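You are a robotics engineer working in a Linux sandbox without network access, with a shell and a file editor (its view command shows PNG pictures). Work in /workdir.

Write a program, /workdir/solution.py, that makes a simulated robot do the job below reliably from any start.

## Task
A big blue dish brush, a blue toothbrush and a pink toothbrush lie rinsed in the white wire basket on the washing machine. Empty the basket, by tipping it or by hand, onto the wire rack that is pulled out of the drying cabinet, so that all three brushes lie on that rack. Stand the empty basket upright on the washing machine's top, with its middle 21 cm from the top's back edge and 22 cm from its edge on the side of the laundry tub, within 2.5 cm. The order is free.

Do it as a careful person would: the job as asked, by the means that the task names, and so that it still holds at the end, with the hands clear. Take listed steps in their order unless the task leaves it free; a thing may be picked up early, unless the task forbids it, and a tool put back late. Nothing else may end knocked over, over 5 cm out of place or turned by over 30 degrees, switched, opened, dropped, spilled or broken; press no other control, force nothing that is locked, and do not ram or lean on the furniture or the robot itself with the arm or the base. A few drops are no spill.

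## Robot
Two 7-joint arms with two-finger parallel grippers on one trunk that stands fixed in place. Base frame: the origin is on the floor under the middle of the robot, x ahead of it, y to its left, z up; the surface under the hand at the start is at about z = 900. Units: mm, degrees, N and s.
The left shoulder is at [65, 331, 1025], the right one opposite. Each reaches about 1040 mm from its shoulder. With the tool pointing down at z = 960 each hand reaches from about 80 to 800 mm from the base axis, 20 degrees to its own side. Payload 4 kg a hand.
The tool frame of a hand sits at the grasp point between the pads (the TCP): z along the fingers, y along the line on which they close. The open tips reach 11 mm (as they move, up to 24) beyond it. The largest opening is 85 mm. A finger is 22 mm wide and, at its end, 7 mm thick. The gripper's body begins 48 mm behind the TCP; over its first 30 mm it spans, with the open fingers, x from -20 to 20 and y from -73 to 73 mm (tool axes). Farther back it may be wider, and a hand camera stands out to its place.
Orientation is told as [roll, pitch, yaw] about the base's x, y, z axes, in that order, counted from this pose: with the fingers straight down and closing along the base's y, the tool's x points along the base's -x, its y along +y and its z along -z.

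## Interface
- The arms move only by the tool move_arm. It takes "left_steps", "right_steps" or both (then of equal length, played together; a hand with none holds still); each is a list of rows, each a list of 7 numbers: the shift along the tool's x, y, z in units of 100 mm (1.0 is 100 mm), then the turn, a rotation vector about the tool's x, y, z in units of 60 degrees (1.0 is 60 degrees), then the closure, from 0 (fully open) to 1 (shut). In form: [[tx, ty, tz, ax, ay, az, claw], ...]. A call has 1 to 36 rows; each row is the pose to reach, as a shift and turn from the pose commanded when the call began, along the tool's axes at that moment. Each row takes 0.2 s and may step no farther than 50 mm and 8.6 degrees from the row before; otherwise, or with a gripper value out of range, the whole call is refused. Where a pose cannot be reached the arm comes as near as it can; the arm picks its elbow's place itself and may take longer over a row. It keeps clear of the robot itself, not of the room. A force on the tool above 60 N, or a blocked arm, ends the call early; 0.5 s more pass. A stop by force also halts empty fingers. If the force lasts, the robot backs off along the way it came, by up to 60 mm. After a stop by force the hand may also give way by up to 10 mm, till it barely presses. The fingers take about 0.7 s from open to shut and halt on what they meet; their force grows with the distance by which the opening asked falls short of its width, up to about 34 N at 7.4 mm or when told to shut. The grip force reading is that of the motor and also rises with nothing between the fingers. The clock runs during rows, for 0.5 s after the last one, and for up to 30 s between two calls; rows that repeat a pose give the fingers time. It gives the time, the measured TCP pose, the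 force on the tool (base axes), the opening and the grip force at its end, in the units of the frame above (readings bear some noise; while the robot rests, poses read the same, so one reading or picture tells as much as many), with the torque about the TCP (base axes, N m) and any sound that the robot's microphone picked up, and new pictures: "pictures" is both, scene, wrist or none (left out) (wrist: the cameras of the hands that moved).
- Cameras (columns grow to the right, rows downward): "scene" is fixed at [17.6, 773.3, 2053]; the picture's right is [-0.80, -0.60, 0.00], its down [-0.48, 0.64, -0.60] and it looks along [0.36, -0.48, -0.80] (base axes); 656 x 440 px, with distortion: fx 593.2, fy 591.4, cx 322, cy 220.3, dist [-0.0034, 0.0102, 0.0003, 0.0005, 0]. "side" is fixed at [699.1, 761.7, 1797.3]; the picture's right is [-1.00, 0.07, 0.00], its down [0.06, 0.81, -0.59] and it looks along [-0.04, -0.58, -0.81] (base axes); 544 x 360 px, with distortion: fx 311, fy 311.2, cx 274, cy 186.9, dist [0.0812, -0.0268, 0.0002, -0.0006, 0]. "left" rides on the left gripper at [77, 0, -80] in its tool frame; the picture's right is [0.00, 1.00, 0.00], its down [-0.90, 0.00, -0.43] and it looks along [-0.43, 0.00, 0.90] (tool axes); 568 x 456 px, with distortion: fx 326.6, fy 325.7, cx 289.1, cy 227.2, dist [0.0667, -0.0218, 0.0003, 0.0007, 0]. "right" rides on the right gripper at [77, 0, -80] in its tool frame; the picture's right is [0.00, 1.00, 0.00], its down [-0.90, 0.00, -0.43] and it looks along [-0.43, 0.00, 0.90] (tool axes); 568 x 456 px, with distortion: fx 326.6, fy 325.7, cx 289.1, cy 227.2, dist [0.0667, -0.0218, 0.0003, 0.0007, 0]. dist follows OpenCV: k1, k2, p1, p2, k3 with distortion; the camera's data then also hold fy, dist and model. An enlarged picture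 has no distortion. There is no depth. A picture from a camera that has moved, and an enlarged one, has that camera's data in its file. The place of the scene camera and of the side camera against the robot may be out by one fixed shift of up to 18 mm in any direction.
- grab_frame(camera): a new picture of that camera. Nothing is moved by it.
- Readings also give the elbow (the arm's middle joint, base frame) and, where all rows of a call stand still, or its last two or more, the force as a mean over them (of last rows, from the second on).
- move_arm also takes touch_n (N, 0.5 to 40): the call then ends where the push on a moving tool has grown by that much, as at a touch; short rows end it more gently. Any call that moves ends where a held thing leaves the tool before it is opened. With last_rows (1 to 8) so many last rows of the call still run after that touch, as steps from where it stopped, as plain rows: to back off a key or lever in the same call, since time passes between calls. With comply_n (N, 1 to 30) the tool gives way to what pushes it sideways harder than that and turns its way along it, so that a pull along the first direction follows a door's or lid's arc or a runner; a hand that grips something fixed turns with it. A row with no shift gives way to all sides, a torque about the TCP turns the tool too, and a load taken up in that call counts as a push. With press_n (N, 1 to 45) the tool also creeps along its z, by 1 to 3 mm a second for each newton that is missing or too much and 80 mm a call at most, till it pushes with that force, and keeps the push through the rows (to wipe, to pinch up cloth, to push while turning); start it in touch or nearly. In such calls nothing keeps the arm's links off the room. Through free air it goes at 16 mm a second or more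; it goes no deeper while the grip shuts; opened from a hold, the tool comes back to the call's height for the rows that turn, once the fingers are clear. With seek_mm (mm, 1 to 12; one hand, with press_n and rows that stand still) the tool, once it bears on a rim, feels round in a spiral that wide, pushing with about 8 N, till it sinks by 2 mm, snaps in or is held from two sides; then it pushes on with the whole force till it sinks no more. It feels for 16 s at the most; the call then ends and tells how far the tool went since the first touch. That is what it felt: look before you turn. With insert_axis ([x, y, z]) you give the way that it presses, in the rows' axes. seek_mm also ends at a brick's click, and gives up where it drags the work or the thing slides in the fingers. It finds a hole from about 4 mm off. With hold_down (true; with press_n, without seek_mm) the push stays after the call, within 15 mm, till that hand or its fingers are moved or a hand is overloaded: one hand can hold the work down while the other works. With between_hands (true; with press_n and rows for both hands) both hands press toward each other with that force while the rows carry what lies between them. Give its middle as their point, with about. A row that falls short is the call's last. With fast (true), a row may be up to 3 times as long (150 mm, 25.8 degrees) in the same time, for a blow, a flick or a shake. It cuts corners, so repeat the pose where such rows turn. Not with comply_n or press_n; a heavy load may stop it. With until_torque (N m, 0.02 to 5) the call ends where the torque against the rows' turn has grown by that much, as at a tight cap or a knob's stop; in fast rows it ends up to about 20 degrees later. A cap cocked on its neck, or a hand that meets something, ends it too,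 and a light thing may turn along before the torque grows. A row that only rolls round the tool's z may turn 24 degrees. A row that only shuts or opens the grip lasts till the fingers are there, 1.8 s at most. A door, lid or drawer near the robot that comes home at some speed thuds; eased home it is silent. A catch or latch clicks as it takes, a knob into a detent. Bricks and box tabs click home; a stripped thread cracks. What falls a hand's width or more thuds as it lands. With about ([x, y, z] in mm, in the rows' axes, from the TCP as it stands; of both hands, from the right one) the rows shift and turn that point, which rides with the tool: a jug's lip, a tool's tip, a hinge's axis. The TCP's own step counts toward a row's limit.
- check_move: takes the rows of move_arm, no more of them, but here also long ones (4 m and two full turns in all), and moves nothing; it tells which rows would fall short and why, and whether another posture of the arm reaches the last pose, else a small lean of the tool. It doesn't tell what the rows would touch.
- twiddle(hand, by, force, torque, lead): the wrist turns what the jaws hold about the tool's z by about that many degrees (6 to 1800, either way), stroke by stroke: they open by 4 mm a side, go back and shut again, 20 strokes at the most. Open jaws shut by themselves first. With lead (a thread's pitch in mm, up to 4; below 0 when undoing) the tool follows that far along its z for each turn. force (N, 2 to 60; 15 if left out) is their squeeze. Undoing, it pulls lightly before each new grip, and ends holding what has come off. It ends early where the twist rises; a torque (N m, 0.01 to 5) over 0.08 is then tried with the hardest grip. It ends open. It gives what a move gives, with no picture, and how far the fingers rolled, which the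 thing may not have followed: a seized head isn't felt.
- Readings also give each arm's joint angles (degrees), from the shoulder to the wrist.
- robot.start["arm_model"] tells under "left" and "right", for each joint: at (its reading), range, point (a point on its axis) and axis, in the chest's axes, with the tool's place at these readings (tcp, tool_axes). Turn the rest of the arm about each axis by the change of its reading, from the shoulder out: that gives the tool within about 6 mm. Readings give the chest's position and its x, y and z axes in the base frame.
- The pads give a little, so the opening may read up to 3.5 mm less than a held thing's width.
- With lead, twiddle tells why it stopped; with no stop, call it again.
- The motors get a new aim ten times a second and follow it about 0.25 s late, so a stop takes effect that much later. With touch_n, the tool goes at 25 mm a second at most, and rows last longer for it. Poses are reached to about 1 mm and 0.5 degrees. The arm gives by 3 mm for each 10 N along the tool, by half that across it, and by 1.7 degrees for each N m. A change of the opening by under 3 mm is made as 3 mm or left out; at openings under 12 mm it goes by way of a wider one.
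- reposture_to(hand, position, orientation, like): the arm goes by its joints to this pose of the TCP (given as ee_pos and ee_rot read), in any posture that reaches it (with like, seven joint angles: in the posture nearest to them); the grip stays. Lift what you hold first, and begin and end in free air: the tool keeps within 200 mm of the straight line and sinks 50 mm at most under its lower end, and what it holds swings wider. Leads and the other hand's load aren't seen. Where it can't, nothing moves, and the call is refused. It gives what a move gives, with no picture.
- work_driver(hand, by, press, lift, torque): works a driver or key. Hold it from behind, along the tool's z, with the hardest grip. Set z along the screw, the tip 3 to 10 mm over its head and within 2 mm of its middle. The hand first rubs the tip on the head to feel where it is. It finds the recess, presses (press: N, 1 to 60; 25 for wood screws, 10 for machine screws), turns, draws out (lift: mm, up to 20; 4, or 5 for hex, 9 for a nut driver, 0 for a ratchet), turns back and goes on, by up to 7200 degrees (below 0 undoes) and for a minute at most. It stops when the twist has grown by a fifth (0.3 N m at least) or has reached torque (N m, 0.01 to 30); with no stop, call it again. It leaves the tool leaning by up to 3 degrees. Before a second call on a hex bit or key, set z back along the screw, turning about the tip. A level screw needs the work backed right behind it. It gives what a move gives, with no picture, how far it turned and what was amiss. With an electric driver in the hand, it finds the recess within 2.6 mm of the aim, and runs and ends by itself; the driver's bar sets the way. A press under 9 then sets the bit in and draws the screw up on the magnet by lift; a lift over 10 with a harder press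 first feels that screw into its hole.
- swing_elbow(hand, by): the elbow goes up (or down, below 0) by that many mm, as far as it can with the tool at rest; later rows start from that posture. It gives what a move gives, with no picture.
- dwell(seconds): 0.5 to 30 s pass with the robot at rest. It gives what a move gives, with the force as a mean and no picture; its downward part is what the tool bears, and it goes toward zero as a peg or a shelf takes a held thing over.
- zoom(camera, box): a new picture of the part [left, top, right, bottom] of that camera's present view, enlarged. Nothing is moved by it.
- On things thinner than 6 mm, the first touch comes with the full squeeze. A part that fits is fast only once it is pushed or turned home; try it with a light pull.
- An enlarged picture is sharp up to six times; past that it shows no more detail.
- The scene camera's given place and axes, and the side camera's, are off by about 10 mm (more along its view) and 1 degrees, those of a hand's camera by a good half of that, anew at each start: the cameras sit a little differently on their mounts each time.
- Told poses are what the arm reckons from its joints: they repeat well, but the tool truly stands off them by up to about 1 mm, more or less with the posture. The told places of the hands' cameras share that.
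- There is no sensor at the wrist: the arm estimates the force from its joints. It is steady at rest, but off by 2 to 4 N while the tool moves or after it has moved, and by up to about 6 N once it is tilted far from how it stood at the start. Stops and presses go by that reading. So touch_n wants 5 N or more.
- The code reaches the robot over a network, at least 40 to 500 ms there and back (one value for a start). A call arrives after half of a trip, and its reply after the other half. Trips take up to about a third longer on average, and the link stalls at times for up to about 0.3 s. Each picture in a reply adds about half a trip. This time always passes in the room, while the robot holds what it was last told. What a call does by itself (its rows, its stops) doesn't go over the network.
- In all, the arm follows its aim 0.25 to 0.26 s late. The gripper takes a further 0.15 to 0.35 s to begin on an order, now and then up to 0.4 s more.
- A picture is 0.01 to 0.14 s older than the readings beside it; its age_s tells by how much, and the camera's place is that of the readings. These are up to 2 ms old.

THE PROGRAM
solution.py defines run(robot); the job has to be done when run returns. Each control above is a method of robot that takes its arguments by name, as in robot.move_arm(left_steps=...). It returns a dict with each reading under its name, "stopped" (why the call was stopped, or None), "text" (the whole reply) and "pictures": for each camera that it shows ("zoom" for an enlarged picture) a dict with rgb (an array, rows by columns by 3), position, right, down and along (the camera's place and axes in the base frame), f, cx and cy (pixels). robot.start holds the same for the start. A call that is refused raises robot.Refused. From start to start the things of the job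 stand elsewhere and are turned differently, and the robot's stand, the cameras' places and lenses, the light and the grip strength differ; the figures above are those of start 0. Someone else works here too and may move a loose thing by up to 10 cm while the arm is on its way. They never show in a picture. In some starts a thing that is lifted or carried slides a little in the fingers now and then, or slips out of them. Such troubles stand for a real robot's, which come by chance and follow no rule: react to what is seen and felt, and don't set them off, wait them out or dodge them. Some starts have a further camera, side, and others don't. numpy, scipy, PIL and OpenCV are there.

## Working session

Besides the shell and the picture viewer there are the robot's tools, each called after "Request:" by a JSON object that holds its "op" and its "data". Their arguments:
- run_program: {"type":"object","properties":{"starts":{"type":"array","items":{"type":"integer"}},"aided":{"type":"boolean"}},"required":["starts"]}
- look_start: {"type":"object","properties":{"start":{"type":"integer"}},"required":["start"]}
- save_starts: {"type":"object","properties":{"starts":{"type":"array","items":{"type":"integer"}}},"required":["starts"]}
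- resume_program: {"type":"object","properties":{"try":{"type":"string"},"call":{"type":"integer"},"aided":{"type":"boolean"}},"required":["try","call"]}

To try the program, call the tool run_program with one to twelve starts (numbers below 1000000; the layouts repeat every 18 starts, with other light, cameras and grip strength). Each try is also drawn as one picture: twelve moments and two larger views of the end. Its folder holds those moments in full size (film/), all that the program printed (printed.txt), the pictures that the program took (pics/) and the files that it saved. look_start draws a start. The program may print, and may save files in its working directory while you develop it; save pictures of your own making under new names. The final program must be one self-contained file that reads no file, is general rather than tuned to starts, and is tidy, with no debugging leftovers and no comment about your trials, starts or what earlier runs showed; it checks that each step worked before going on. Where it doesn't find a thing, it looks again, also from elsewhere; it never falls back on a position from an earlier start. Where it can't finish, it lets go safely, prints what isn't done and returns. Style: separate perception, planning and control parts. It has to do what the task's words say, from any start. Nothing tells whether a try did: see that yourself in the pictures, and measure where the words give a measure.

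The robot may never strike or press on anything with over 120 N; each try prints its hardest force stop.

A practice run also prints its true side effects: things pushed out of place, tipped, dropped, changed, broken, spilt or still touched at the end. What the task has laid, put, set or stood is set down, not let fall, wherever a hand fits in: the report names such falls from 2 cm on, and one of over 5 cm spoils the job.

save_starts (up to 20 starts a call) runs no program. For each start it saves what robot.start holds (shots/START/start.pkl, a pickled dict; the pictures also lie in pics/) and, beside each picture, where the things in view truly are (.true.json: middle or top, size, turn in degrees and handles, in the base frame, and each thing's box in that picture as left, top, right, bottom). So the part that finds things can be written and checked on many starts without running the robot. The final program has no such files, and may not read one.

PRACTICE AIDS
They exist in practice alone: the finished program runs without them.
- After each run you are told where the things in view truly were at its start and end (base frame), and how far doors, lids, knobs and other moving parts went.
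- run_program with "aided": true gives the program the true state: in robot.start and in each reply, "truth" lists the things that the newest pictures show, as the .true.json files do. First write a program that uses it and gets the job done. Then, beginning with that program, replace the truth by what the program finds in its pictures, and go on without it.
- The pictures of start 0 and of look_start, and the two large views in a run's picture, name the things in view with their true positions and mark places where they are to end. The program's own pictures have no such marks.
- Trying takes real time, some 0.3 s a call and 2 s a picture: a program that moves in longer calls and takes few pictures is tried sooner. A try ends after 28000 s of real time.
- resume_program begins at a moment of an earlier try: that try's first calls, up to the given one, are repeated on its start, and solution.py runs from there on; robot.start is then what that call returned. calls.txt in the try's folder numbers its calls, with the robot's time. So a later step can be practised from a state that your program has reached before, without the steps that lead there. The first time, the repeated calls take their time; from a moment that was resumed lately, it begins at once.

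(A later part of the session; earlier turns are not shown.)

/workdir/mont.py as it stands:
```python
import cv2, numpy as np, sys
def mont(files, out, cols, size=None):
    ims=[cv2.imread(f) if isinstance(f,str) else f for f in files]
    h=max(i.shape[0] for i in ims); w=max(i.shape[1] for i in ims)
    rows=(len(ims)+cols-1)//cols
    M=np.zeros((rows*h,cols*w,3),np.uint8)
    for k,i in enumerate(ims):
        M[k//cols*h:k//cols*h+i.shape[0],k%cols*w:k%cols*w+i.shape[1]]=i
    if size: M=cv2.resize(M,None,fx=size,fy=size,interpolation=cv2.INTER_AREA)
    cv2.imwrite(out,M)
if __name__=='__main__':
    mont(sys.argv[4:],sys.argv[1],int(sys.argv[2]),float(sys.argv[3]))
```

View /workdir/v/a.png

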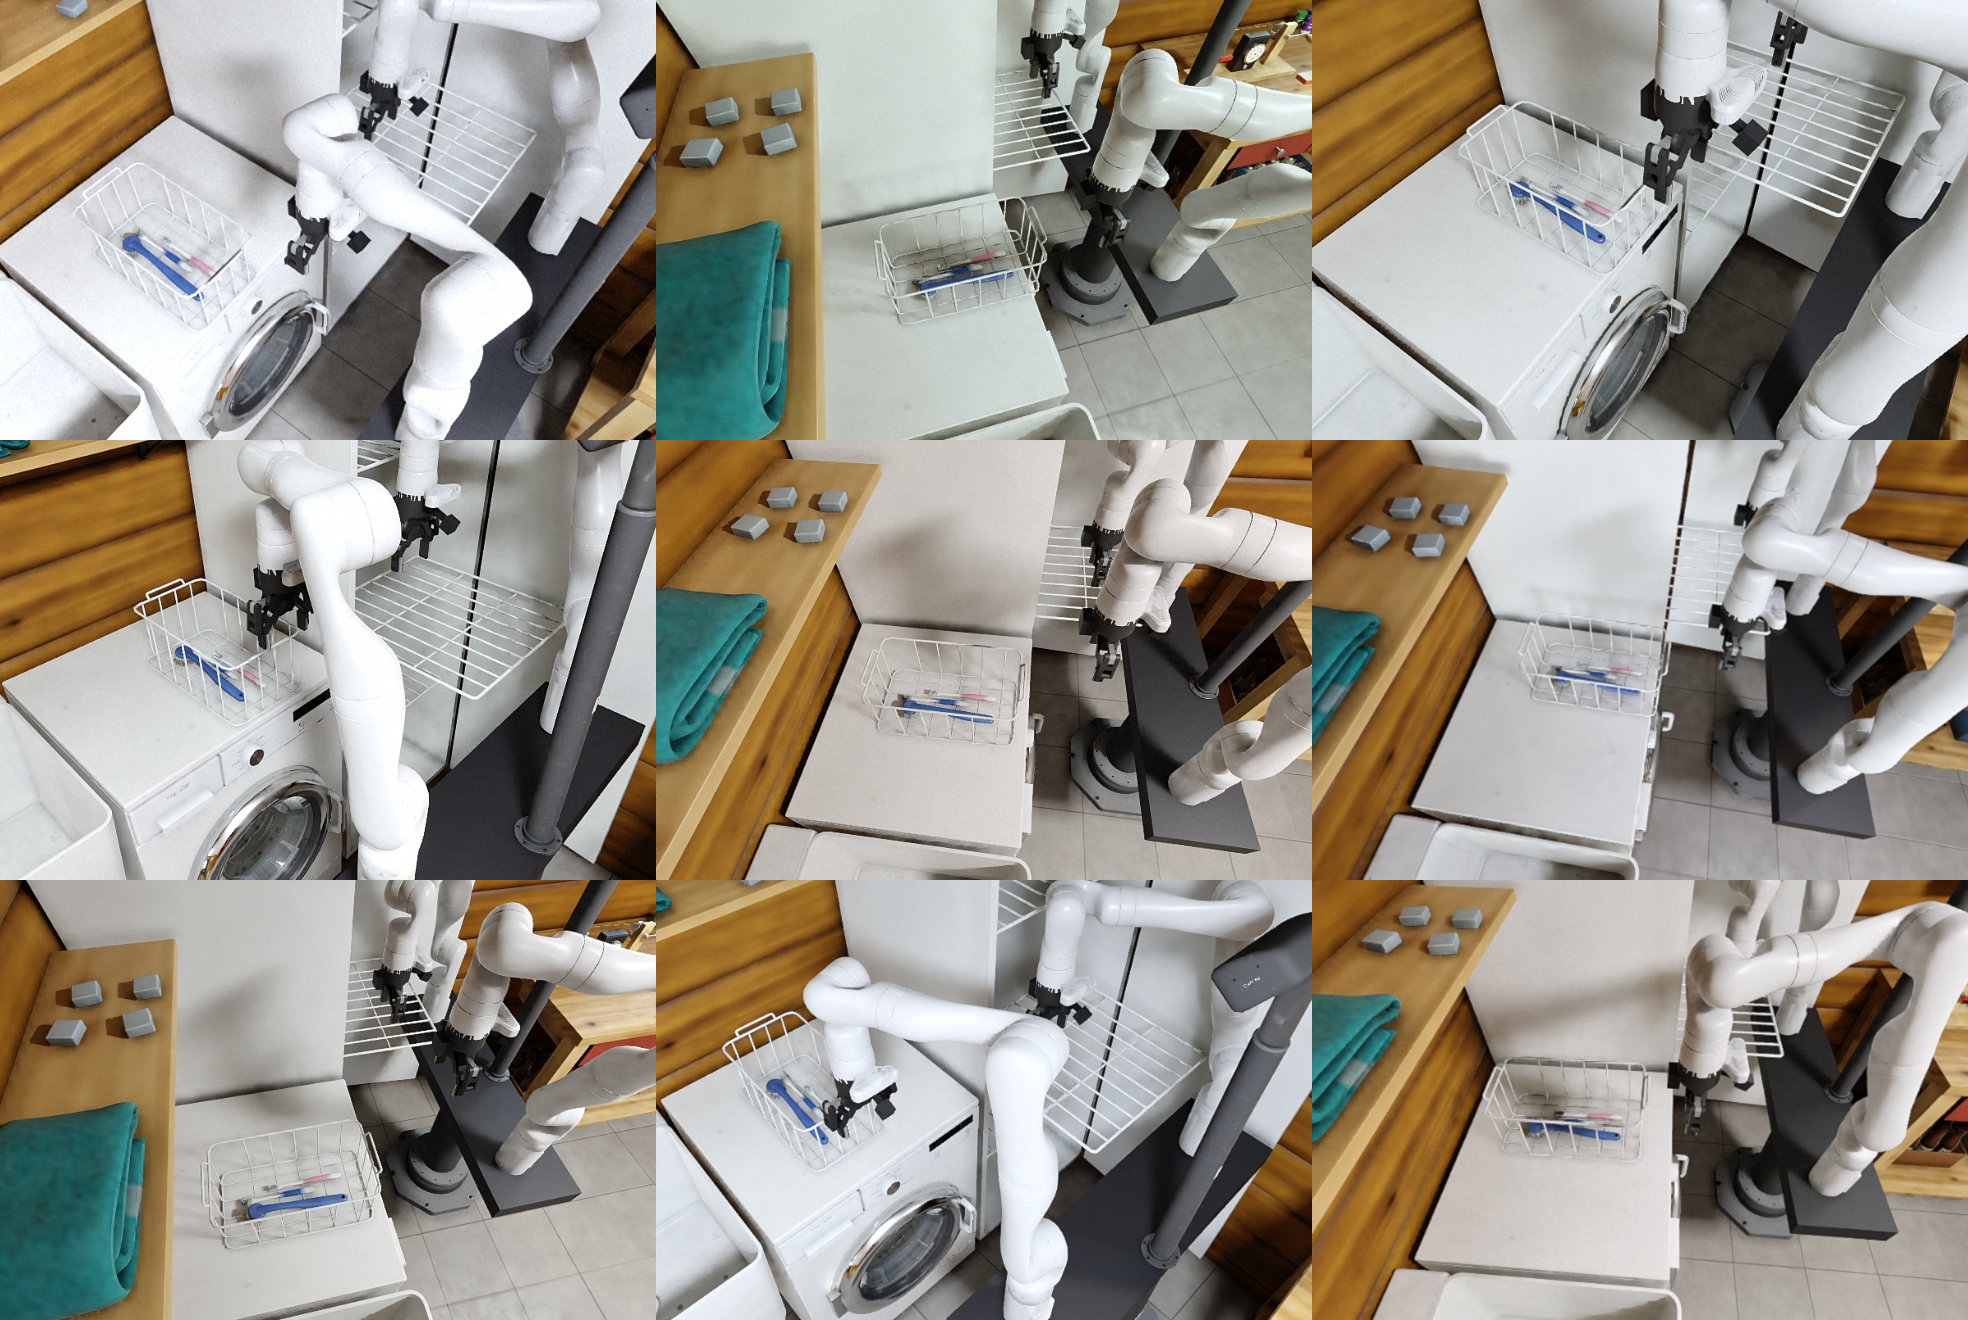

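```bash
cd /workdir && cat > base.py <<'E'
import numpy as np, cv2, pickle, time
from scipy.spatial.transform import Rotation as Rot
DOWN=np.diag([-1.,1.,-1.])
def ori(roll=0,pitch=0,yaw=0):
    return Rot.from_euler('xyz',[roll,pitch,yaw],degrees=True).as_matrix()@DOWN
def lean(tilt=0,yaw=0,toward=0):
    ax=np.array([np.sin(np.radians(toward)),-np.cos(np.radians(toward)),0])
    return Rot.from_rotvec(ax*np.radians(tilt)).as_matrix()@ori(0,0,yaw)
class Arms:
    def __init__(s,robot):
        s.r=robot; s.last=robot.start; s.claw={'left':0.,'right':0.}; s.log=[]
    def pose(s,h):
        return np.array(s.last[h+'_ee_pos'],float),ori(*s.last[h+'_ee_rot'])
    def rows(s,h,p,R,claw,step=40,turn=7.5):
        p0,R0=s.pose(h)
        d=R0.T@(np.array(p,float)-p0); rv=Rot.from_matrix(R0.T@R).as_rotvec(degrees=True)
        n=max(1,int(np.ceil(max(np.linalg.norm(d)/step,np.linalg.norm(rv)/turn))))
        return [list(d*k/n/100)+list(rv*k/n/60)+[claw] for k in range(1,n+1)]
    def go(s,h,p,R,claw=None,step=40,**kw):
        if claw is not None: s.claw[h]=claw
        while True:
            rows=s.rows(h,p,R,s.claw[h],step)
            s.last=s.r.move_arm(**{h+'_steps':rows[:36]},**kw)
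            if len(rows)<=36 or s.last['stopped']: break
        l=s.last
        print(h,np.round(p),'->',l[h+'_ee_pos'],l[h+'_ee_rot'],'w',l[h+'_width'],'F',l[h+'_ft_force'],'T',l[h+'_torque'],'q',l[h+'_joint angles'],'el',l[h+'_elbow'],l['stopped'])
        return l
    def snap(s,cam,tag=''):
        r=s.r.grab_frame(camera=cam)
        s.log.append(dict(tag=tag,cam=cam,pic=r['pictures'][cam],state={k:v for k,v in s.last.items() if k not in('pictures','truth')},truth=r.get('truth')))
        return r
    def zoom(s,cam,box,tag=''):
        r=s.r.zoom(camera=cam,box=box)
        s.log.append(dict(tag=tag,cam=cam,zoom=box,pic=r['pictures']['zoom'],state={k:v for k,v in s.last.items() if k not in('pictures','truth')},truth=r.get('truth')))
        return r
    def save(s): pickle.dump(s.log,open('log.pkl','wb'))
E
cat > ex1.py <<'E'
def run(robot):
    A=Arms(robot)
    T={t['name']:t for t in robot.start['truth']['things']} if isinstance(robot.start['truth'],dict) else {t['name']:t for t in robot.start['truth']}
    b=np.array(T['freezer basket']['centre'])
    A.go('right',[330,-300,1150],ori())
    r=A.snap('right'); print(r.keys()); print(r['text'])
    A.go('right',[330,-300,1150],ori(0,0,60)); A.snap('right')
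    A.go('right',[250,-420,1150],ori(0,0,0)); A.snap('right')
    A.go('left',[550,b[1],1130],lean(0)); A.snap('left')
    A.go('left',[b[0]-30,b[1],1110],lean(0)); A.snap('left')
    r=A.zoom('left',[142,114,426,342]); print({k:v for k,v in r['pictures']['zoom'].items() if k!='rgb'},r['pictures']['zoom']['rgb'].shape)
    A.go('left',[b[0]-30,b[1],1110],lean(0,60)); A.snap('left')
    A.go('left',[b[0]-30,b[1],1110],lean(0,-60)); A.snap('left')
    A.go('left',[b[0]-60,b[1],1130],lean(25)); A.snap('left')
    A.go('left',[b[0]-60,b[1]+150,1130],lean(35)); A.snap('left')
    A.go('left',[b[0]-160,b[1],1150],lean(60)); A.snap('left')
    A.go('left',[b[0]-160,b[1],1150],lean(60),claw=1); A.snap('left')
    A.snap('scene');A.snap('side')
    A.save()
E
cat base.py ex1.py > solution.py
```

```text
(no output)
```

Request:
{"op": "run_program", "data": {"starts": [0], "aided": true}}

```text
start 0: the program ran to its end; ended at 25 s after 25 calls; force stops 0; side effects: none; picture: runs/002_start0/film.png
truly, at the start (base frame, mm): dish brush middle [727.0, 396.0, 876.0], turned 0.0 degrees; top of the middle drying rack top [470.0, -285.0, 900.0], turned -90.0 degrees; toothbrush middle [697.0, 331.0, 864.0], turned 0.0 degrees; toothbrush middle [767.0, 356.0, 864.0], turned 0.0 degrees; freezer basket middle [727.0, 361.0, 935.0], turned -90.0 degrees; washing machine top top [825.0, 300.0, 850.0], turned -90.0 degrees; middle drying rack middle [470.0, -285.0, 896.0], slid to 360.0 (shut 0.0, open 360.0); washing machine start button middle [544.0, 45.0, 760.0], slid to -0.0 (shut 0.0, open 2.0); washing machine program dial middle [536.0, 305.0, 776.0], turned to 0.0 degrees (shut 0.0, open 315.0); washing machine power button middle [544.0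, 150.0, 760.0], slid to -0.0 (shut 0.0, open 2.0)
truly, at the end (base frame, mm): dish brush middle [727.0, 396.0, 876.0], turned 0.0 degrees; top of the middle drying rack top [470.0, -285.0, 900.0], turned -90.0 degrees; toothbrush middle [697.0, 331.0, 864.0], turned 0.0 degrees; toothbrush middle [767.0, 356.0, 864.0], turned 0.0 degrees; freezer basket middle [727.0, 361.0, 935.0], turned -90.0 degrees; washing machine top top [825.0, 300.0, 850.0], turned -90.0 degrees; middle drying rack middle [470.0, -285.0, 896.0], slid to 360.0 (shut 0.0, open 360.0); washing machine program dial middle [536.0, 305.0, 776.0], turned to 0.0 degrees (shut 0.0, open 315.0); drying cabinet door middle [249.0, -560.0, 884.0], turned to 86.0 degrees (shut 0.0, open 86.0); washing machine soap drawer middle [627.0, 485.0, 770.0], slid to 0.0 (shut 0.0, open 200.0)
truly, parts that move: middle drying rack slides from 0 (shut) to 360 (open) mm: 360 at the start, 360 to 360 on the way, 360 at the end; washing machine start button slides from 0 (shut) to 2 (open) mm: -0 at the start, -0 to -0 on the way, -0 at the end; washing machine program dial turns from 0 (shut) to 315 (open) degrees: 0 at the start, 0 to 0 on the way, 0 at the end; washing machine power button slides from 0 (shut) to 2 (open) mm: -0 at the start, -0 to -0 on the way, -0 at the end; drying cabinet door turns from 0 (shut) to 86 (open) degrees: 86 at the start, 86 to 86 on the way, 86 at the end; washing machine soap drawer slides from 0 (shut) to 200 (open) mm: 0 at the start, 0 to 0 on the way, 0 at the end
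_keys(['stopped', 'text', 'taken', 'truth', 'pictures'])
taken
right [ 330 -300 1150] -> [330.1, -287.5, 1149.5] [-1.5, 0.7, 30.2] w 85.1 F [0.2, -2.0, -2.0] T [0.16, -0.01, -0.06] q [94.8, -19.8, 58.6, 94.0, 18.3, 97.1, 174.6] el [79.9, -466.1, 1422.0] stopped in row 6 (right hand): the arm was blocked; the commanded pose is now the measured one
right [ 250 -420 1150] -> [324.1, -296.8, 1149.4] [-1.9, 1.3, 27.8] w 85.1 F [0.3, -2.1, 0.3] T [0.25, 0.18, -0.04] q [94.5, -21.2, 57.3, 94.6, 19.6, 98.5, 171.2] el [79.9, -476.0, 1419.0] stopped in row 2 (right hand): the arm was blocked (upper arm on something outside); the commanded pose is now the measured one
left [ 550.  361. 1130.] -> [549.2, 361.3, 1130.6] [0.0, 0.0, 0.0] w 85.1 F [-0.1, -0.6, 0.9] T [-0.02, 0.07, 0.12] q [143.5, -34.7, 114.7, 60.4, 31.8, 101.5, 162.8] el [257.1, 458.0, 1374.1] None
left [ 697.  361. 1110.] -> [672.9, 361.2, 1112.0] [0.0, 0.0, 0.0] w 85.1 F [-0.3, -2.4, 0.2] T [0.15, -0.1, 0.25] q [168.7, -55.3, 113.7, 14.6, 58.4, 117.9, 176.2] el [399.0, 383.0, 1269.1] None
{'position': array([ 596.5,  362.7, 1192. ]), 'right': array([ 1.7e-03,  1.0e+00, -7.0e-04]), 'down': array([ 0.9028, -0.0013,  0.4301]), 'along': array([ 0.4301, -0.0013, -0.9028]), 'f': 652.5, 'cx': 294.0, 'cy': 224.9, 'age_s': 0.103} (453, 568, 3)
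left [ 697.  361. 1110.] -> [681.6, 361.8, 1109.8] [-0.2, -0.4, 24.8] w 85.1 F [0.1, -0.6, 0.9] T [-0.15, -0.07, 0.13] q [173.5, -55.3, 156.3, 6.5, 22.1, 118.2, 158.7] el [403.9, 351.0, 1266.0] None
left [ 697.  361. 1110.] -> [682.8, 361.2, 1109.9] [-0.2, -0.7, 7.9] w 85.1 F [0.5, -0.6, -0.4] T [-0.04, 0.01, 0.03] q [173.4, -55.3, 154.4, 6.7, 23.7, 117.9, 175.3] el [403.9, 351.8, 1266.9] None
left [ 667.  361. 1130.] -> [667.0, 360.1, 1129.4] [0.3, -25.0, 0.1] w 85.1 F [-0.4, -0.1, -0.3] T [-0.14, -0.22, 0.09] q [146.1, -27.9, 131.0, 69.1, 26.0, 67.2, 167.9] el [229.0, 424.2, 1398.8] None
left [ 667.  511. 1130.] -> [668.0, 510.0, 1128.2] [-0.2, -35.2, -0.3] w 85.1 F [-1.6, -3.2, 0.0] T [0.11, -0.37, 0.22] q [114.3, -42.1, 95.2, 76.5, 49.2, 62.0, 167.6] el [185.1, 577.9, 1341.1] None
left [ 567.  361. 1150.] -> [568.1, 360.3, 1150.3] [-0.2, -59.8, 0.5] w 85.1 F [1.3, 0.8, -0.2] T [-0.06, -0.04, -0.19] q [59.8, -13.7, 55.6, 122.7, 67.6, 11.0, 119.8] el [20.0, 416.1, 1435.0] None
left [ 567.  361. 1150.] -> [566.2, 362.6, 1150.3] [0.2, -60.1, -0.3] w 0.0 F [0.2, -1.6, 0.6] T [-0.03, -0.07, 0.16] q [58.7, -14.0, 55.2, 123.2, 68.6, 10.1, 119.8] el [17.1, 417.1, 1433.9] None
```

```bash
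cd /workdir && ls runs/002_start0 runs/002_start0/pics | head -80; cat runs/002_start0/calls.txt | cut -c1-200 | head -30; head -c 600 runs/002_start0/printed.txt; python3 - <<'E'
import pickle, cv2
from mont import mont
L=pickle.load(open('runs/002_start0/log.pkl','rb'))
ims=[l['pic']['rgb'][:,:,::-1] for l in L]
mont(ims[:6],'v/a.png',3); mont(ims[6:12],'v/b.png',3)
E
```

```text
runs/002_start0:
calls.txt
film
film.png
log.pkl
pics
printed.txt
solution.py

runs/002_start0/pics:
000_left.json
000_left.png
000_right.json
000_right.png
000_scene.json
000_scene.png
000_side.json
000_side.png
002_right.json
002_right.png
005_right.json
005_right.png
007_right.json
007_right.png
009_left.json
009_left.png
012_left.json
012_left.png
013_zoom.json
013_zoom.png
015_left.json
015_left.png
017_left.json
017_left.png
020_left.json
020_left.png
022_left.json
022_left.png
024_left.json
024_left.png
027_left.json
027_left.png
028_scene.json
028_scene.png
029_side.json
029_side.png
1 2.2 s move_arm
2 2.2 s grab_frame
3 5.6 s move_arm
4 5.7 s grab_frame
5 6.6 s move_arm
6 6.7 s grab_frame
7 10.5 s move_arm
8 10.6 s grab_frame
9 12.6 s move_arm
10 12.6 s grab_frame
11 12.8 s zoom
12 14.8 s move_arm
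13 14.8 s grab_frame
14 16.1 s move_arm
15 16.1 s grab_frame
16 17.9 s move_arm
17 18.0 s grab_frame
18 20.2 s move_arm
19 20.3 s grab_frame
20 22.3 s move_arm
21 22.4 s grab_frame
22 24.5 s move_arm
23 24.5 s grab_frame
24 24.6 s grab_frame
25 24.8 s grab_frame
right [ 330 -300 1150] -> [329.3, -299.7, 1149.7] [0.1, 0.0, -0.1] w 85.1 F [-2.2, 0.8, -0.6] T [-0.16, -0.18, -0.13] q [1.2, -5.8, -4.1, 92.9, -0.5, 92.9, 174.6] el [17.0, -336.2, 1443.0] None
dict_keys(['stopped', 'text', 'taken', 'truth', 'pictures'])
taken
right [ 330 -300 1150] -> [330.1, -287.5, 1149.5] [-1.5, 0.7, 30.2] w 85.1 F [0.2, -2.0, -2.0] T [0.16, -0.01, -0.06] q [94.8, -19.8, 58.6, 94.0, 18.3, 97.1, 174.6] el [79.9, -466.1, 1422.0] stopped in row 6 (right hand): the arm was blocked; the commanded pose is now the measured one
right [ 250 -420 1150] -> [324.1, -296.8, 1149.4] [-1
```

View /workdir/v/a.png

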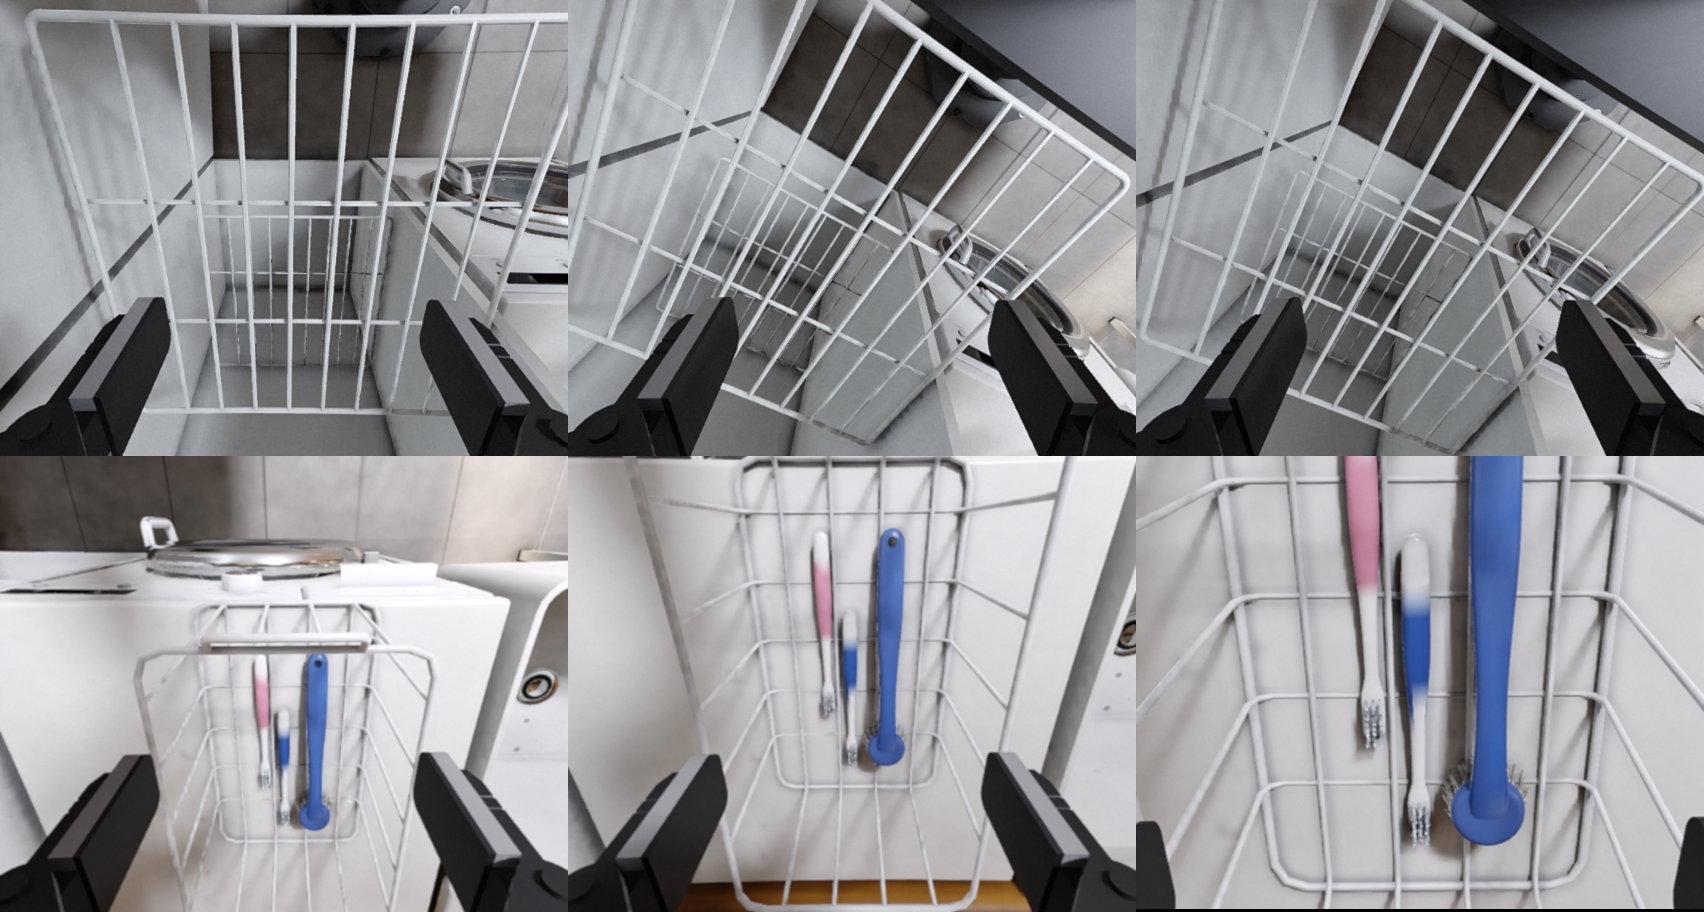

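View /workdir/v/b.png

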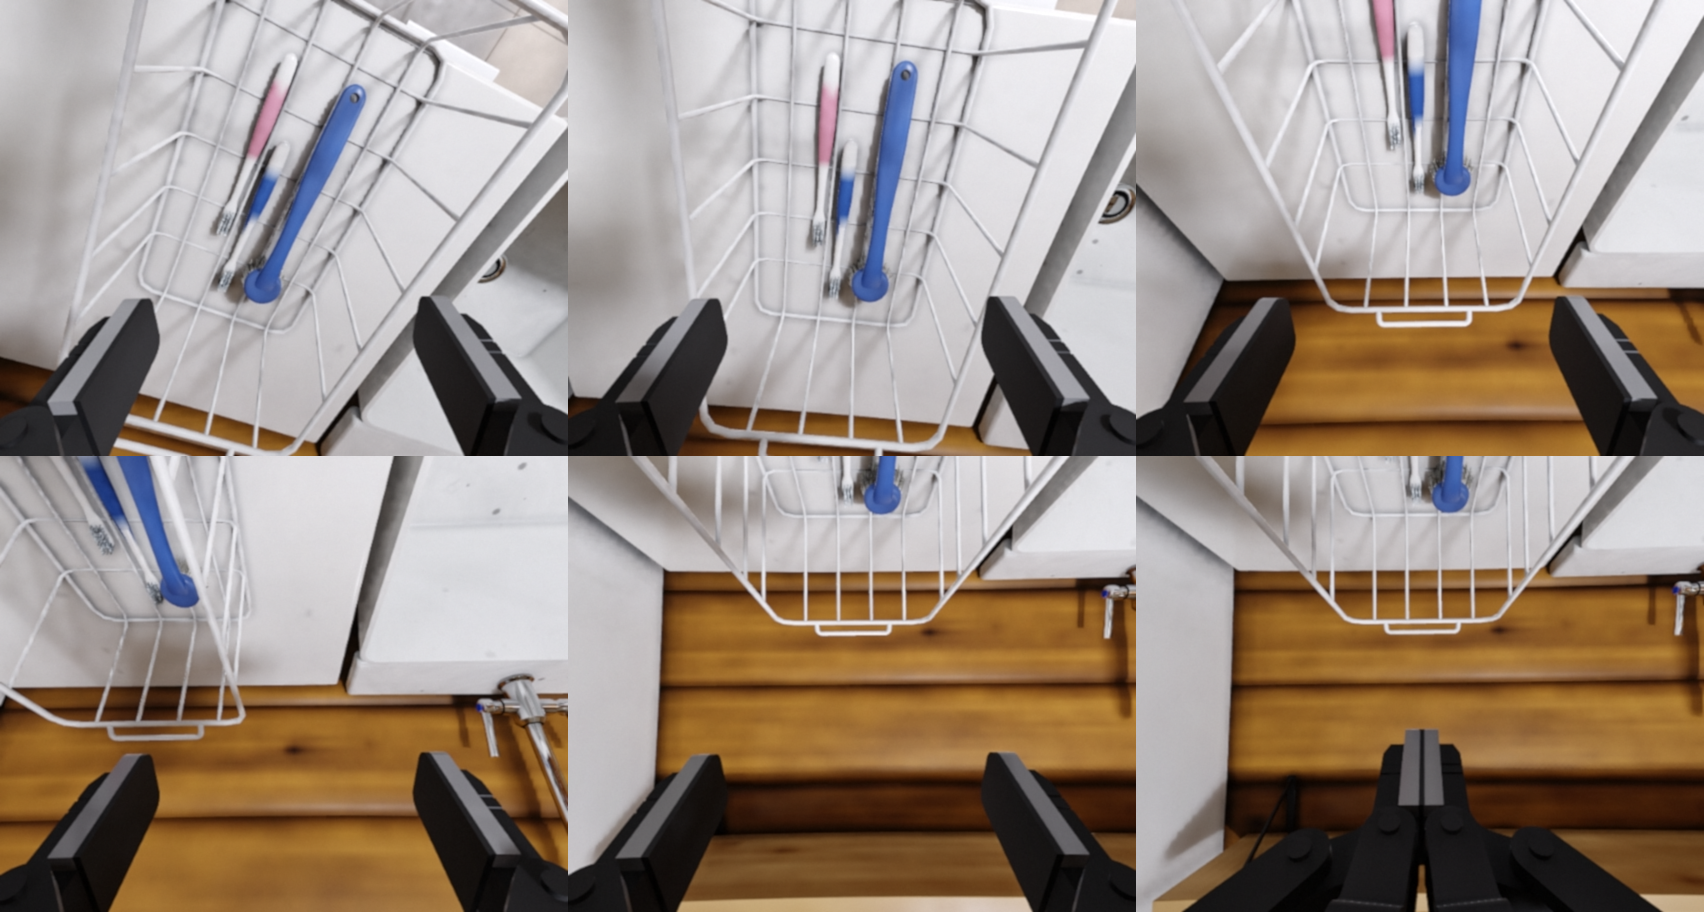

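```bash
cd /workdir && cat > kin.py <<'E'
import numpy as np, pickle
from scipy.spatial.transform import Rotation as Rot
from scipy.optimize import least_squares
from base import ori, lean
class Kin:
    def __init__(s,start,h):
        m=start['arm_model'][h]; s.at=np.array(m['at']); s.rng=np.array(m['range']); s.P=np.array(m['point'])+start['chest position']; s.A=np.array(m['axis']); s.A/=np.linalg.norm(s.A,axis=1)[:,None]
        s.tcp=np.array(m['tcp'])+start['chest position']; s.R=np.array(m['tool_axes']).T
    def fk(s,q):
        R=np.eye(3); t=np.zeros(3); pts=[]
        for i in range(7):
            pts.append(R@s.P[i]+t)
            Ri=Rot.from_rotvec(s.A[i]*np.radians(q[i]-s.at[i])).as_matrix()
            t=R@(s.P[i]-Ri@s.P[i])+t; R=R@Ri
        return R@s.tcp+t,R@s.R,np.array(pts)
    def ik(s,p,R,q0,w=0.02):
        def f(q):
            a,B,pts=s.fk(q)
            return np.r_[a-p,Rot.from_matrix(B@R.T).as_rotvec(degrees=True)*4,w*(q-q0)]
        r=least_squares(f,np.clip(q0,s.rng[:,0]+1,s.rng[:,1]-1),bounds=(s.rng[:,0],s.rng[:,1]))
        return r.x,np.linalg.norm(r.fun[:6])
if __name__=='__main__':
    np.set_printoptions(precision=0,suppress=True,linewidth=200)
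    for s in range(18):
        d=pickle.load(open(f'shots/{s}/start.pkl','rb')); print(s,d['left_joint angles'],d['left_elbow'],d['right_joint angles'],d['right_elbow'])
    d=pickle.load(open('shots/0/start.pkl','rb')); K=Kin(d,'left')
    q0=np.array([0,20,0,70,0,90,0.])
    print(K.fk(q0))
    for p,R in [([600,330,1130],lean(25,180)),([660,330,880],lean(10,180)),([770,330,880],lean(15,180)),([400,-180,920],lean(0,90)),([400,-180,920],lean(0,180)),([400,-180,920],lean(0,270)),([880,480,1000],lean(35,180))]:
        q,e=K.ik(np.array(p),R,q0); print(p,q,round(e,1),K.fk(q)[2][[3,5]].ravel())
E
python3 kin.py
```

```text
0 [80.2, -9.5, 62.3, 90.8, 8.4, 93.6, 162.2] [57.9, 393.9, 1441.1] [25.0, 23.4, -14.8, 62.3, 5.9, 94.9, 141.9] [213.0, -264.9, 1411.9]
1 [108.4, -28.7, 77.4, 86.5, 28.4, 99.0, 152.2] [132.0, 514.1, 1396.8] [51.5, 15.0, 14.6, 65.4, -3.8, 100.0, 141.9] [133.0, -246.9, 1431.1]
2 [10.0, -1.0, 2.0, 80.2, 0.1, 100.8, 172.1] [54.1, 335.9, 1446.1] [37.1, 10.3, -0.7, 69.8, 0.1, 99.8, 142.3] [123.0, -289.0, 1439.0]
3 [-15.5, 10.9, -42.1, 86.1, 7.3, 85.8, 153.4] [130.9, 356.9, 1438.9] [36.3, 9.0, -0.8, 76.4, 0.1, 94.7, 143.0] [115.9, -295.0, 1440.1]
4 [2.8, 5.0, -14.0, 80.7, 1.2, 94.5, 163.4] [95.1, 334.0, 1443.9] [26.1, 12.3, -16.5, 81.7, 3.5, 86.6, 137.4] [140.9, -296.3, 1436.0]
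5 [5.0, 8.0, -16.0, 79.4, 2.2, 93.0, 159.2] [117.0, 331.1, 1441.8] [34.5, 9.9, -3.9, 73.6, 0.7, 96.4, 141.8] [123.0, -293.9, 1439.0]
6 [102.9, -18.9, 69.5, 87.2, 17.9, 99.2, 148.3] [99.2, 455.1, 1424.9] [38.3, 16.8, -6.5, 80.7, 1.9, 82.6, 135.2] [158.1, -259.0, 1428.1]
7 [12.5, 10.2, 31.5, 82.5, -5.3, 88.7, -161.3] [138.1, 319.0, 1438.1] [42.9, 16.2, -0.1, 75.3, 0.0, 88.6, 136.9] [149.9, -254.0, 1429.0]
8 [7.6, 15.8, 24.7, 77.0, -6.5, 88.5, -163.6] [177.1, 320.0, 1429.0] [45.9, 19.7, 0.2, 76.7, -0.1, 83.6, 134.3] [163.1, -231.9, 1421.0]
9 [2.3, 12.3, 23.8, 77.0, -4.9, 91.7, -159.1] [152.1, 332.0, 1435.0] [42.1, 15.3, 0.0, 69.2, 0.0, 95.4, 137.9] [146.1, -259.1, 1431.0]
10 [-40.1, 18.7, -79.2, 80.8, 18.5, 95.3, 143.3] [152.0, 420.8, 1424.9] [35.9, 8.5, -0.8, 79.4, 0.1, 91.9, 143.2] [114.0, -297.9, 1441.1]
11 [39.2, 20.6, 73.2, 77.7, -19.8, 95.7, -149.1] [186.0, 240.1, 1416.0] [18.2, 22.1, -21.0, 74.4, 7.8, 84.8, 141.5] [209.9, -287.1, 1414.9]
12 [20.4, 12.4, 40.7, 78.8, -8.0, 91.6, -160.6] [150.9, 304.0, 1435.0] [26.1, 23.7, -13.5, 64.2, 5.4, 92.6, 141.7] [213.1, -261.2, 1411.1]
13 [24.1, 12.7, 56.7, 84.1, -10.7, 88.8, -147.8] [153.0, 297.9, 1434.0] [43.2, 18.4, -2.0, 78.4, 0.7, 83.3, 134.7] [160.0, -242.9, 1423.9]
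14 [1.7, 8.7, 30.1, 85.8, -4.4, 86.6, -151.7] [127.1, 334.0, 1440.0] [43.9, 17.6, -0.1, 79.3, 0.0, 83.0, 136.0] [155.0, -245.9, 1426.1]
15 [105.7, -30.2, 73.2, 85.9, 29.5, 101.8, 151.7] [125.1, 526.0, 1391.1] [47.4, 21.1, 0.7, 74.4, -0.2, 84.5, 133.3] [165.8, -222.0, 1417.2]
16 [28.6, -1.3, 0.9, 80.6, 0.1, 100.7, 152.3] [54.0, 338.9, 1445.0] [36.9, 9.9, -0.7, 73.0, 0.1, 97.1, 142.4] [121.1, -291.2, 1439.0]
17 [78.3, -18.3, 52.7, 85.6, 15.0, 105.3, 157.0] [41.8, 456.0, 1425.8] [47.1, 21.5, -0.3, 73.7, 0.1, 84.8, 132.6] [169.0, -220.9, 1416.0]
(array([ 518.,  329., 1111.]), array([[ 1., -0., -0.],
       [-0., -1.,  0.],
       [-0., -0., -1.]]), array([[  60.,  330.,  897.],
       [  60.,  335., 1025.],
       [ 132.,  342., 1223.],
       [ 204.,  335., 1420.],
       [ 412.,  329., 1420.],
       [ 518.,  329., 1420.],
       [ 518.,  329., 1253.]]))
[600, 330, 1130] [-0. 13. -0. 81. -0. 61.  0.] 0.0 [ 156.  336. 1435.  469.  330. 1411.]
[660, 330, 880] [-0. 41.  0. 80. -0. 50.  0.] 0.0 [ 335.  336. 1343.  606.  330. 1185.]
[770, 330, 880] [ 0. 52.  1. 57. -1. 56.  0.] 0.0 [ 393.  335. 1282.  690.  330. 1179.]
[400, -180, 920] [ 49.  49. -18.  57.  14.  76.  26.] 0.0 [ 272.   97. 1304.  400. -180. 1230.]
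[400, -180, 920] [ 57.  47.   1.  58.  -1.  75. -56.] 0.0 [ 235.   75. 1310.  400. -180. 1230.]
[400, -180, 920] [  65.   48.   20.   58.  -15.   76. -137.] 0.0 [ 198.   49. 1306.  400. -180. 1230.]
[880, 480, 1000] [-14.  55.  -4.  37.  -5.  54.  15.] 0.0 [ 394.  421. 1264.  703.  480. 1254.]
```

```bash
cd /workdir && cat >> base.py <<'E'
def rpy(R): return [float(v) for v in Rot.from_matrix(R@DOWN.T).as_euler('xyz',degrees=True)]
def repose(A,h,p,R,like):
    A.last=l=A.r.reposture_to(hand=h,position=[float(v) for v in p],orientation=rpy(R),like=like)
    print('REP',h,np.round(p),'->',l[h+'_ee_pos'],l[h+'_ee_rot'],'q',l[h+'_joint angles'],'el',l[h+'_elbow'],l['stopped'],l['clock'])
def truth(r):
    t=r['truth']; t=t['things'] if isinstance(t,dict) else t
    return t
E
cat > ex2.py <<'E'
def run(robot):
    A=Arms(robot)
    T={t['name']:t for t in truth(robot.start)}
    b=np.array(T['freezer basket']['centre'])
    repose(A,'right',[230,-330,1330],lean(30,0),[0,-30,0,80,0,100,170])
    repose(A,'left',[560,b[1],1180],lean(25,180),[0,10,0,80,0,70,0])
    A.snap('left','b0'); A.snap('scene'); A.snap('side')
    A.go('left',[640,b[1],1180],lean(25,180)); A.snap('left','b1')
    for bx in ([0,0,284,228],[284,0,568,228],[0,228,284,456],[284,228,568,456]): A.zoom('left',bx,'b1z')
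    A.go('left',[660,b[1]-70,1130],lean(20,130)); A.snap('left','b2')
    A.go('left',[660,b[1]+70,1130],lean(20,230)); A.snap('left','b3')
    A.go('left',[640,b[1]+100,1180],lean(25,270)); A.snap('left','b4')
    A.go('left',[640,b[1]-100,1180],lean(25,90)); A.snap('left','b5')
    A.go('left',[700,b[1],1180],lean(45,180)); A.snap('left','b6')
    A.go('left',[700,b[1],1080],lean(20,180)); A.snap('left','b7')
    A.go('left',[420,250,1150],lean(0,180))
    A.go('left',[380,-100,1130],lean(0,135)); A.snap('left','r0')
    A.go('left',[380,-200,1130],lean(0,90)); A.snap('left','r1'); A.snap('scene'); A.snap('side')
    A.go('left',[380,-200,1130],lean(20,180)); A.snap('left','r2')
    A.go('left',[380,-200,1050],lean(0,45)); A.snap('left','r3')
    A.go('left',[380,-180,1130],lean(20,90,-90)); A.snap('left','r4')
    A.go('left',[420,250,1150],lean(0,180))
    A.go('left',[680,420,1150],lean(60,180))
    A.snap('scene');A.snap('side')
    A.zoom('side',[200,120,400,250]);A.zoom('scene',[60,130,300,290])
    A.go('left',[680,420,1150],lean(60,90),claw=0.6)
    A.zoom('side',[200,120,400,250]);A.zoom('scene',[60,130,300,290])
    A.save()
E
cat base.py ex2.py > solution.py
```

```text
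(no output)
```

Request:
{"op": "run_program", "data": {"starts": [0], "aided": true}}

```text
start 0: the program ran to its end; ended at 38 s after 45 calls; force stops 0; side effects: none; picture: runs/003_start0/film.png
truly, at the start (base frame, mm): dish brush middle [727.0, 396.0, 876.0], turned 0.0 degrees; top of the middle drying rack top [470.0, -285.0, 900.0], turned -90.0 degrees; toothbrush middle [697.0, 331.0, 864.0], turned 0.0 degrees; toothbrush middle [767.0, 356.0, 864.0], turned 0.0 degrees; freezer basket middle [727.0, 361.0, 935.0], turned -90.0 degrees; washing machine top top [825.0, 300.0, 850.0], turned -90.0 degrees; middle drying rack middle [470.0, -285.0, 896.0], slid to 360.0 (shut 0.0, open 360.0); washing machine start button middle [544.0, 45.0, 760.0], slid to -0.0 (shut 0.0, open 2.0); washing machine program dial middle [536.0, 305.0, 776.0], turned to 0.0 degrees (shut 0.0, open 315.0); washing machine power button middle [544.0, 150.0, 760.0], slid to -0.0 (shut 0.0, open 2.0)
truly, at the end (base frame, mm): dish brush middle [727.0, 396.0, 876.0], turned 0.0 degrees; top of the middle drying rack top [470.0, -285.0, 900.0], turned -90.0 degrees; toothbrush middle [697.0, 331.0, 864.0], turned 0.0 degrees; toothbrush middle [767.0, 356.0, 864.0], turned 0.0 degrees; freezer basket middle [727.0, 361.0, 935.0], turned -90.0 degrees; washing machine top top [825.0, 300.0, 850.0], turned -90.0 degrees; washing machine program dial middle [536.0, 305.0, 776.0], turned to 0.0 degrees (shut 0.0, open 315.0); laundry tablet middle [957.0, 259.0, 1389.0], turned -78.0 degrees; laundry tablet middle [949.0, 173.0, 1389.0], turned -85.0 degrees; washing machine soap drawer middle [627.0, 485.0, 770.0], slid to 0.0 (shut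 0.0, open 200.0); washing machine power button middle [544.0, 150.0, 760.0], slid to -0.0 (shut 0.0, open 2.0)
truly, parts that move: middle drying rack slides from 0 (shut) to 360 (open) mm: 360 at the start, 360 to 360 on the way, 360 at the end; washing machine start button slides from 0 (shut) to 2 (open) mm: -0 at the start, -0 to -0 on the way, -0 at the end; washing machine program dial turns from 0 (shut) to 315 (open) degrees: 0 at the start, 0 to 0 on the way, 0 at the end; washing machine power button slides from 0 (shut) to 2 (open) mm: -0 at the start, -0 to -0 on the way, -0 at the end; washing machine soap drawer slides from 0 (shut) to 200 (open) mm: 0 at the start, 0 to 0 on the way, 0 at the end
0.4] T [0.23, -0.23, 0.13] q [-5.2, 21.8, 19.0, 60.8, -16.2, 74.9, -67.9] el [216.9, 350.0, 1415.0] None
left [ 640.  261. 1180.] -> [638.4, 322.5, 1180.0] [-14.7, -20.3, 37.6] w 85.1 F [-1.6, -0.5, 0.6] T [0.07, -0.25, 0.1] q [33.6, 58.3, 129.5, 65.6, -90.7, 117.5, -175.6] el [369.0, 144.0, 1241.9] None
left [ 700.  361. 1180.] -> [638.7, 322.7, 1178.6] [-14.9, -20.0, 37.5] w 85.1 F [0.8, -0.6, 0.1] T [-0.04, 0.07, 0.15] q [33.5, 58.2, 129.1, 65.7, -90.7, 117.4, -175.5] el [369.0, 144.0, 1241.9] None
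left [ 700.  361. 1080.] -> [638.3, 322.5, 1177.5] [-14.8, -20.0, 37.5] w 85.1 F [-0.5, -0.9, -1.3] T [0.0, -0.18, 0.21] q [33.6, 58.3, 129.1, 65.9, -90.6, 117.4, -175.4] el [369.0, 143.0, 1241.9] None
left [ 420  250 1150] -> [636.7, 322.9, 1176.8] [-14.9, -20.1, 38.0] w 85.1 F [-1.1, -0.5, 1.1] T [-0.01, -0.09, 0.16] q [33.9, 58.5, 129.4, 66.5, -90.3, 117.4, -175.5] el [369.1, 142.0, 1241.0] None
left [ 380 -100 1130] -> [634.4, 320.9, 1175.7] [-15.4, -20.1, 38.7] w 85.1 F [-0.3, -0.1, -1.0] T [-0.09, -0.13, 0.13] q [34.5, 58.6, 129.6, 67.7, -90.1, 117.3, -175.5] el [366.9, 138.1, 1240.1] None
left [ 380 -200 1130] -> [631.0, 317.2, 1174.6] [-15.4, -20.0, 38.7] w 85.1 F [-1.0, -0.3, 1.0] T [0.07, -0.08, 0.12] q [35.3, 58.8, 130.0, 68.6, -89.6, 117.4, -175.2] el [365.2, 133.0, 1238.9] None
left [ 380 -200 1130] -> [628.8, 315.7, 1174.1] [-15.4, -20.1, 39.2] w 85.1 F [-0.6, -2.3, -0.4] T [0.22, -0.13, 0.26] q [35.8, 58.9, 130.3, 69.1, -89.3, 117.3, -175.5] el [364.0, 129.9, 1238.0] None
left [ 380 -200 1050] -> [619.1, 299.3, 1169.3] [-14.9, -19.6, 39.1] w 85.1 F [-0.7, -0.4, 1.0] T [-0.15, -0.11, 0.09] q [38.5, 59.5, 131.3, 70.8, -87.8, 117.8, -175.6] el [356.1, 115.2, 1234.1] None
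left [ 380 -180 1130] -> [616.9, 296.8, 1168.0] [-14.9, -19.5, 39.1] w 85.1 F [-0.3, -0.2, 0.8] T [-0.15, -0.02, 0.15] q [39.0, 59.7, 131.5, 71.4, -87.5, 117.8, -175.5] el [354.1, 112.1, 1232.9] None
left [ 420  250 1150] -> [615.5, 297.1, 1167.9] [-14.9, -19.5, 39.1] w 85.1 F [-2.0, -1.7, -0.6] T [0.11, -0.31, 0.16] q [39.2, 59.7, 131.6, 71.7, -87.3, 117.9, -175.2] el [354.1, 112.1, 1232.9] None
left [ 680  420 1150] -> [614.7, 297.9, 1166.9] [-15.4, -19.5, 39.8] w 85.1 F [0.0, -2.6, 0.4] T [0.2, 0.0, 0.2] q [39.3, 59.7, 131.6, 72.5, -87.3, 117.7, -175.3] el [352.9, 110.9, 1233.0] None
left [ 680  420 1150] -> [616.2, 302.1, 1166.1] [-17.0, -19.8, 41.2] w 34.0 F [0.1, -1.1, 1.9] T [0.02, 0.05, 0.07] q [39.3, 59.8, 131.4, 74.2, -87.7, 116.9, -175.3] el [352.9, 110.9, 1233.0] None
```

```bash
cd /workdir && head -7 runs/003_start0/printed.txt | cut -c1-250; sed -i "s|    A.go('left',\[640,b\[1\]-100,1180\],lean(25,90))|    A.go('left',[640,b[1],1180],lean(25,180)); A.go('left',[640,b[1]-100,1180],lean(25,90))|" ex2.py && cat base.py ex2.py > solution.py
```

```text
REP right [ 230 -330 1330] -> [229.5, -329.9, 1330.3] [0.1, -30.0, 0.0] q [7.9, -31.0, 0.7, 78.4, 4.0, 102.8, 174.8] el [-153.9, -365.0, 1385.0] None 3.2
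REP left [ 560.  361. 1180.] -> [559.8, 361.1, 1180.0] [-0.1, 25.2, 179.7] q [-1.1, 7.5, 4.7, 79.2, -3.2, 68.3, 6.4] el [115.1, 335.9, 1442.1] None 11.9
left [ 640.  361. 1180.] -> [640.3, 361.2, 1179.8] [0.1, 24.7, -179.7] w 85.1 F [0.4, -0.7, -0.1] T [-0.12, 0.05, 0.14] q [-3.3, 19.5, 1.3, 63.3, -2.4, 72.6, 4.4] el [199.9, 343.2, 1421.0] None
left [ 660.  291. 1130.] -> [659.7, 290.7, 1130.0] [-15.4, 12.8, 128.1] w 85.1 F [-0.4, -0.2, -0.2] T [-0.09, -0.15, 0.1] q [-0.2, 25.9, -8.1, 61.2, 5.7, 73.2, 43.1] el [243.1, 336.0, 1404.0] None
left [ 660.  431. 1130.] -> [659.4, 431.3, 1130.6] [15.7, 12.8, -128.1] w 85.1 F [-0.3, -0.4, -0.1] T [-0.1, -0.17, 0.01] q [-5.5, 26.7, 11.5, 59.8, -10.6, 74.5, -34.1] el [248.9, 354.0, 1400.0] None
left [ 640.  461. 1180.] -> [640.3, 460.8, 1179.6] [25.2, 0.1, -89.7] w 85.1 F [-0.3, -2.0, 0.4] T [0.23, -0.23, 0.13] q [-5.2, 21.8, 19.0, 60.8, -16.2, 74.9, -67.9] el [216.9, 350.0, 1415.0] None
left [ 640.  261. 1180.] -> [638.4, 322.5, 1180.0] [-14.7, -20.3, 37.6] w 85.1 F [-1.6, -0.5, 0.6] T [0.07, -0.25, 0.1] q [33.6, 58.3, 129.5, 65.6, -90.7, 117.5, -175.6] el [369.0, 144.0, 1241.9] None
```

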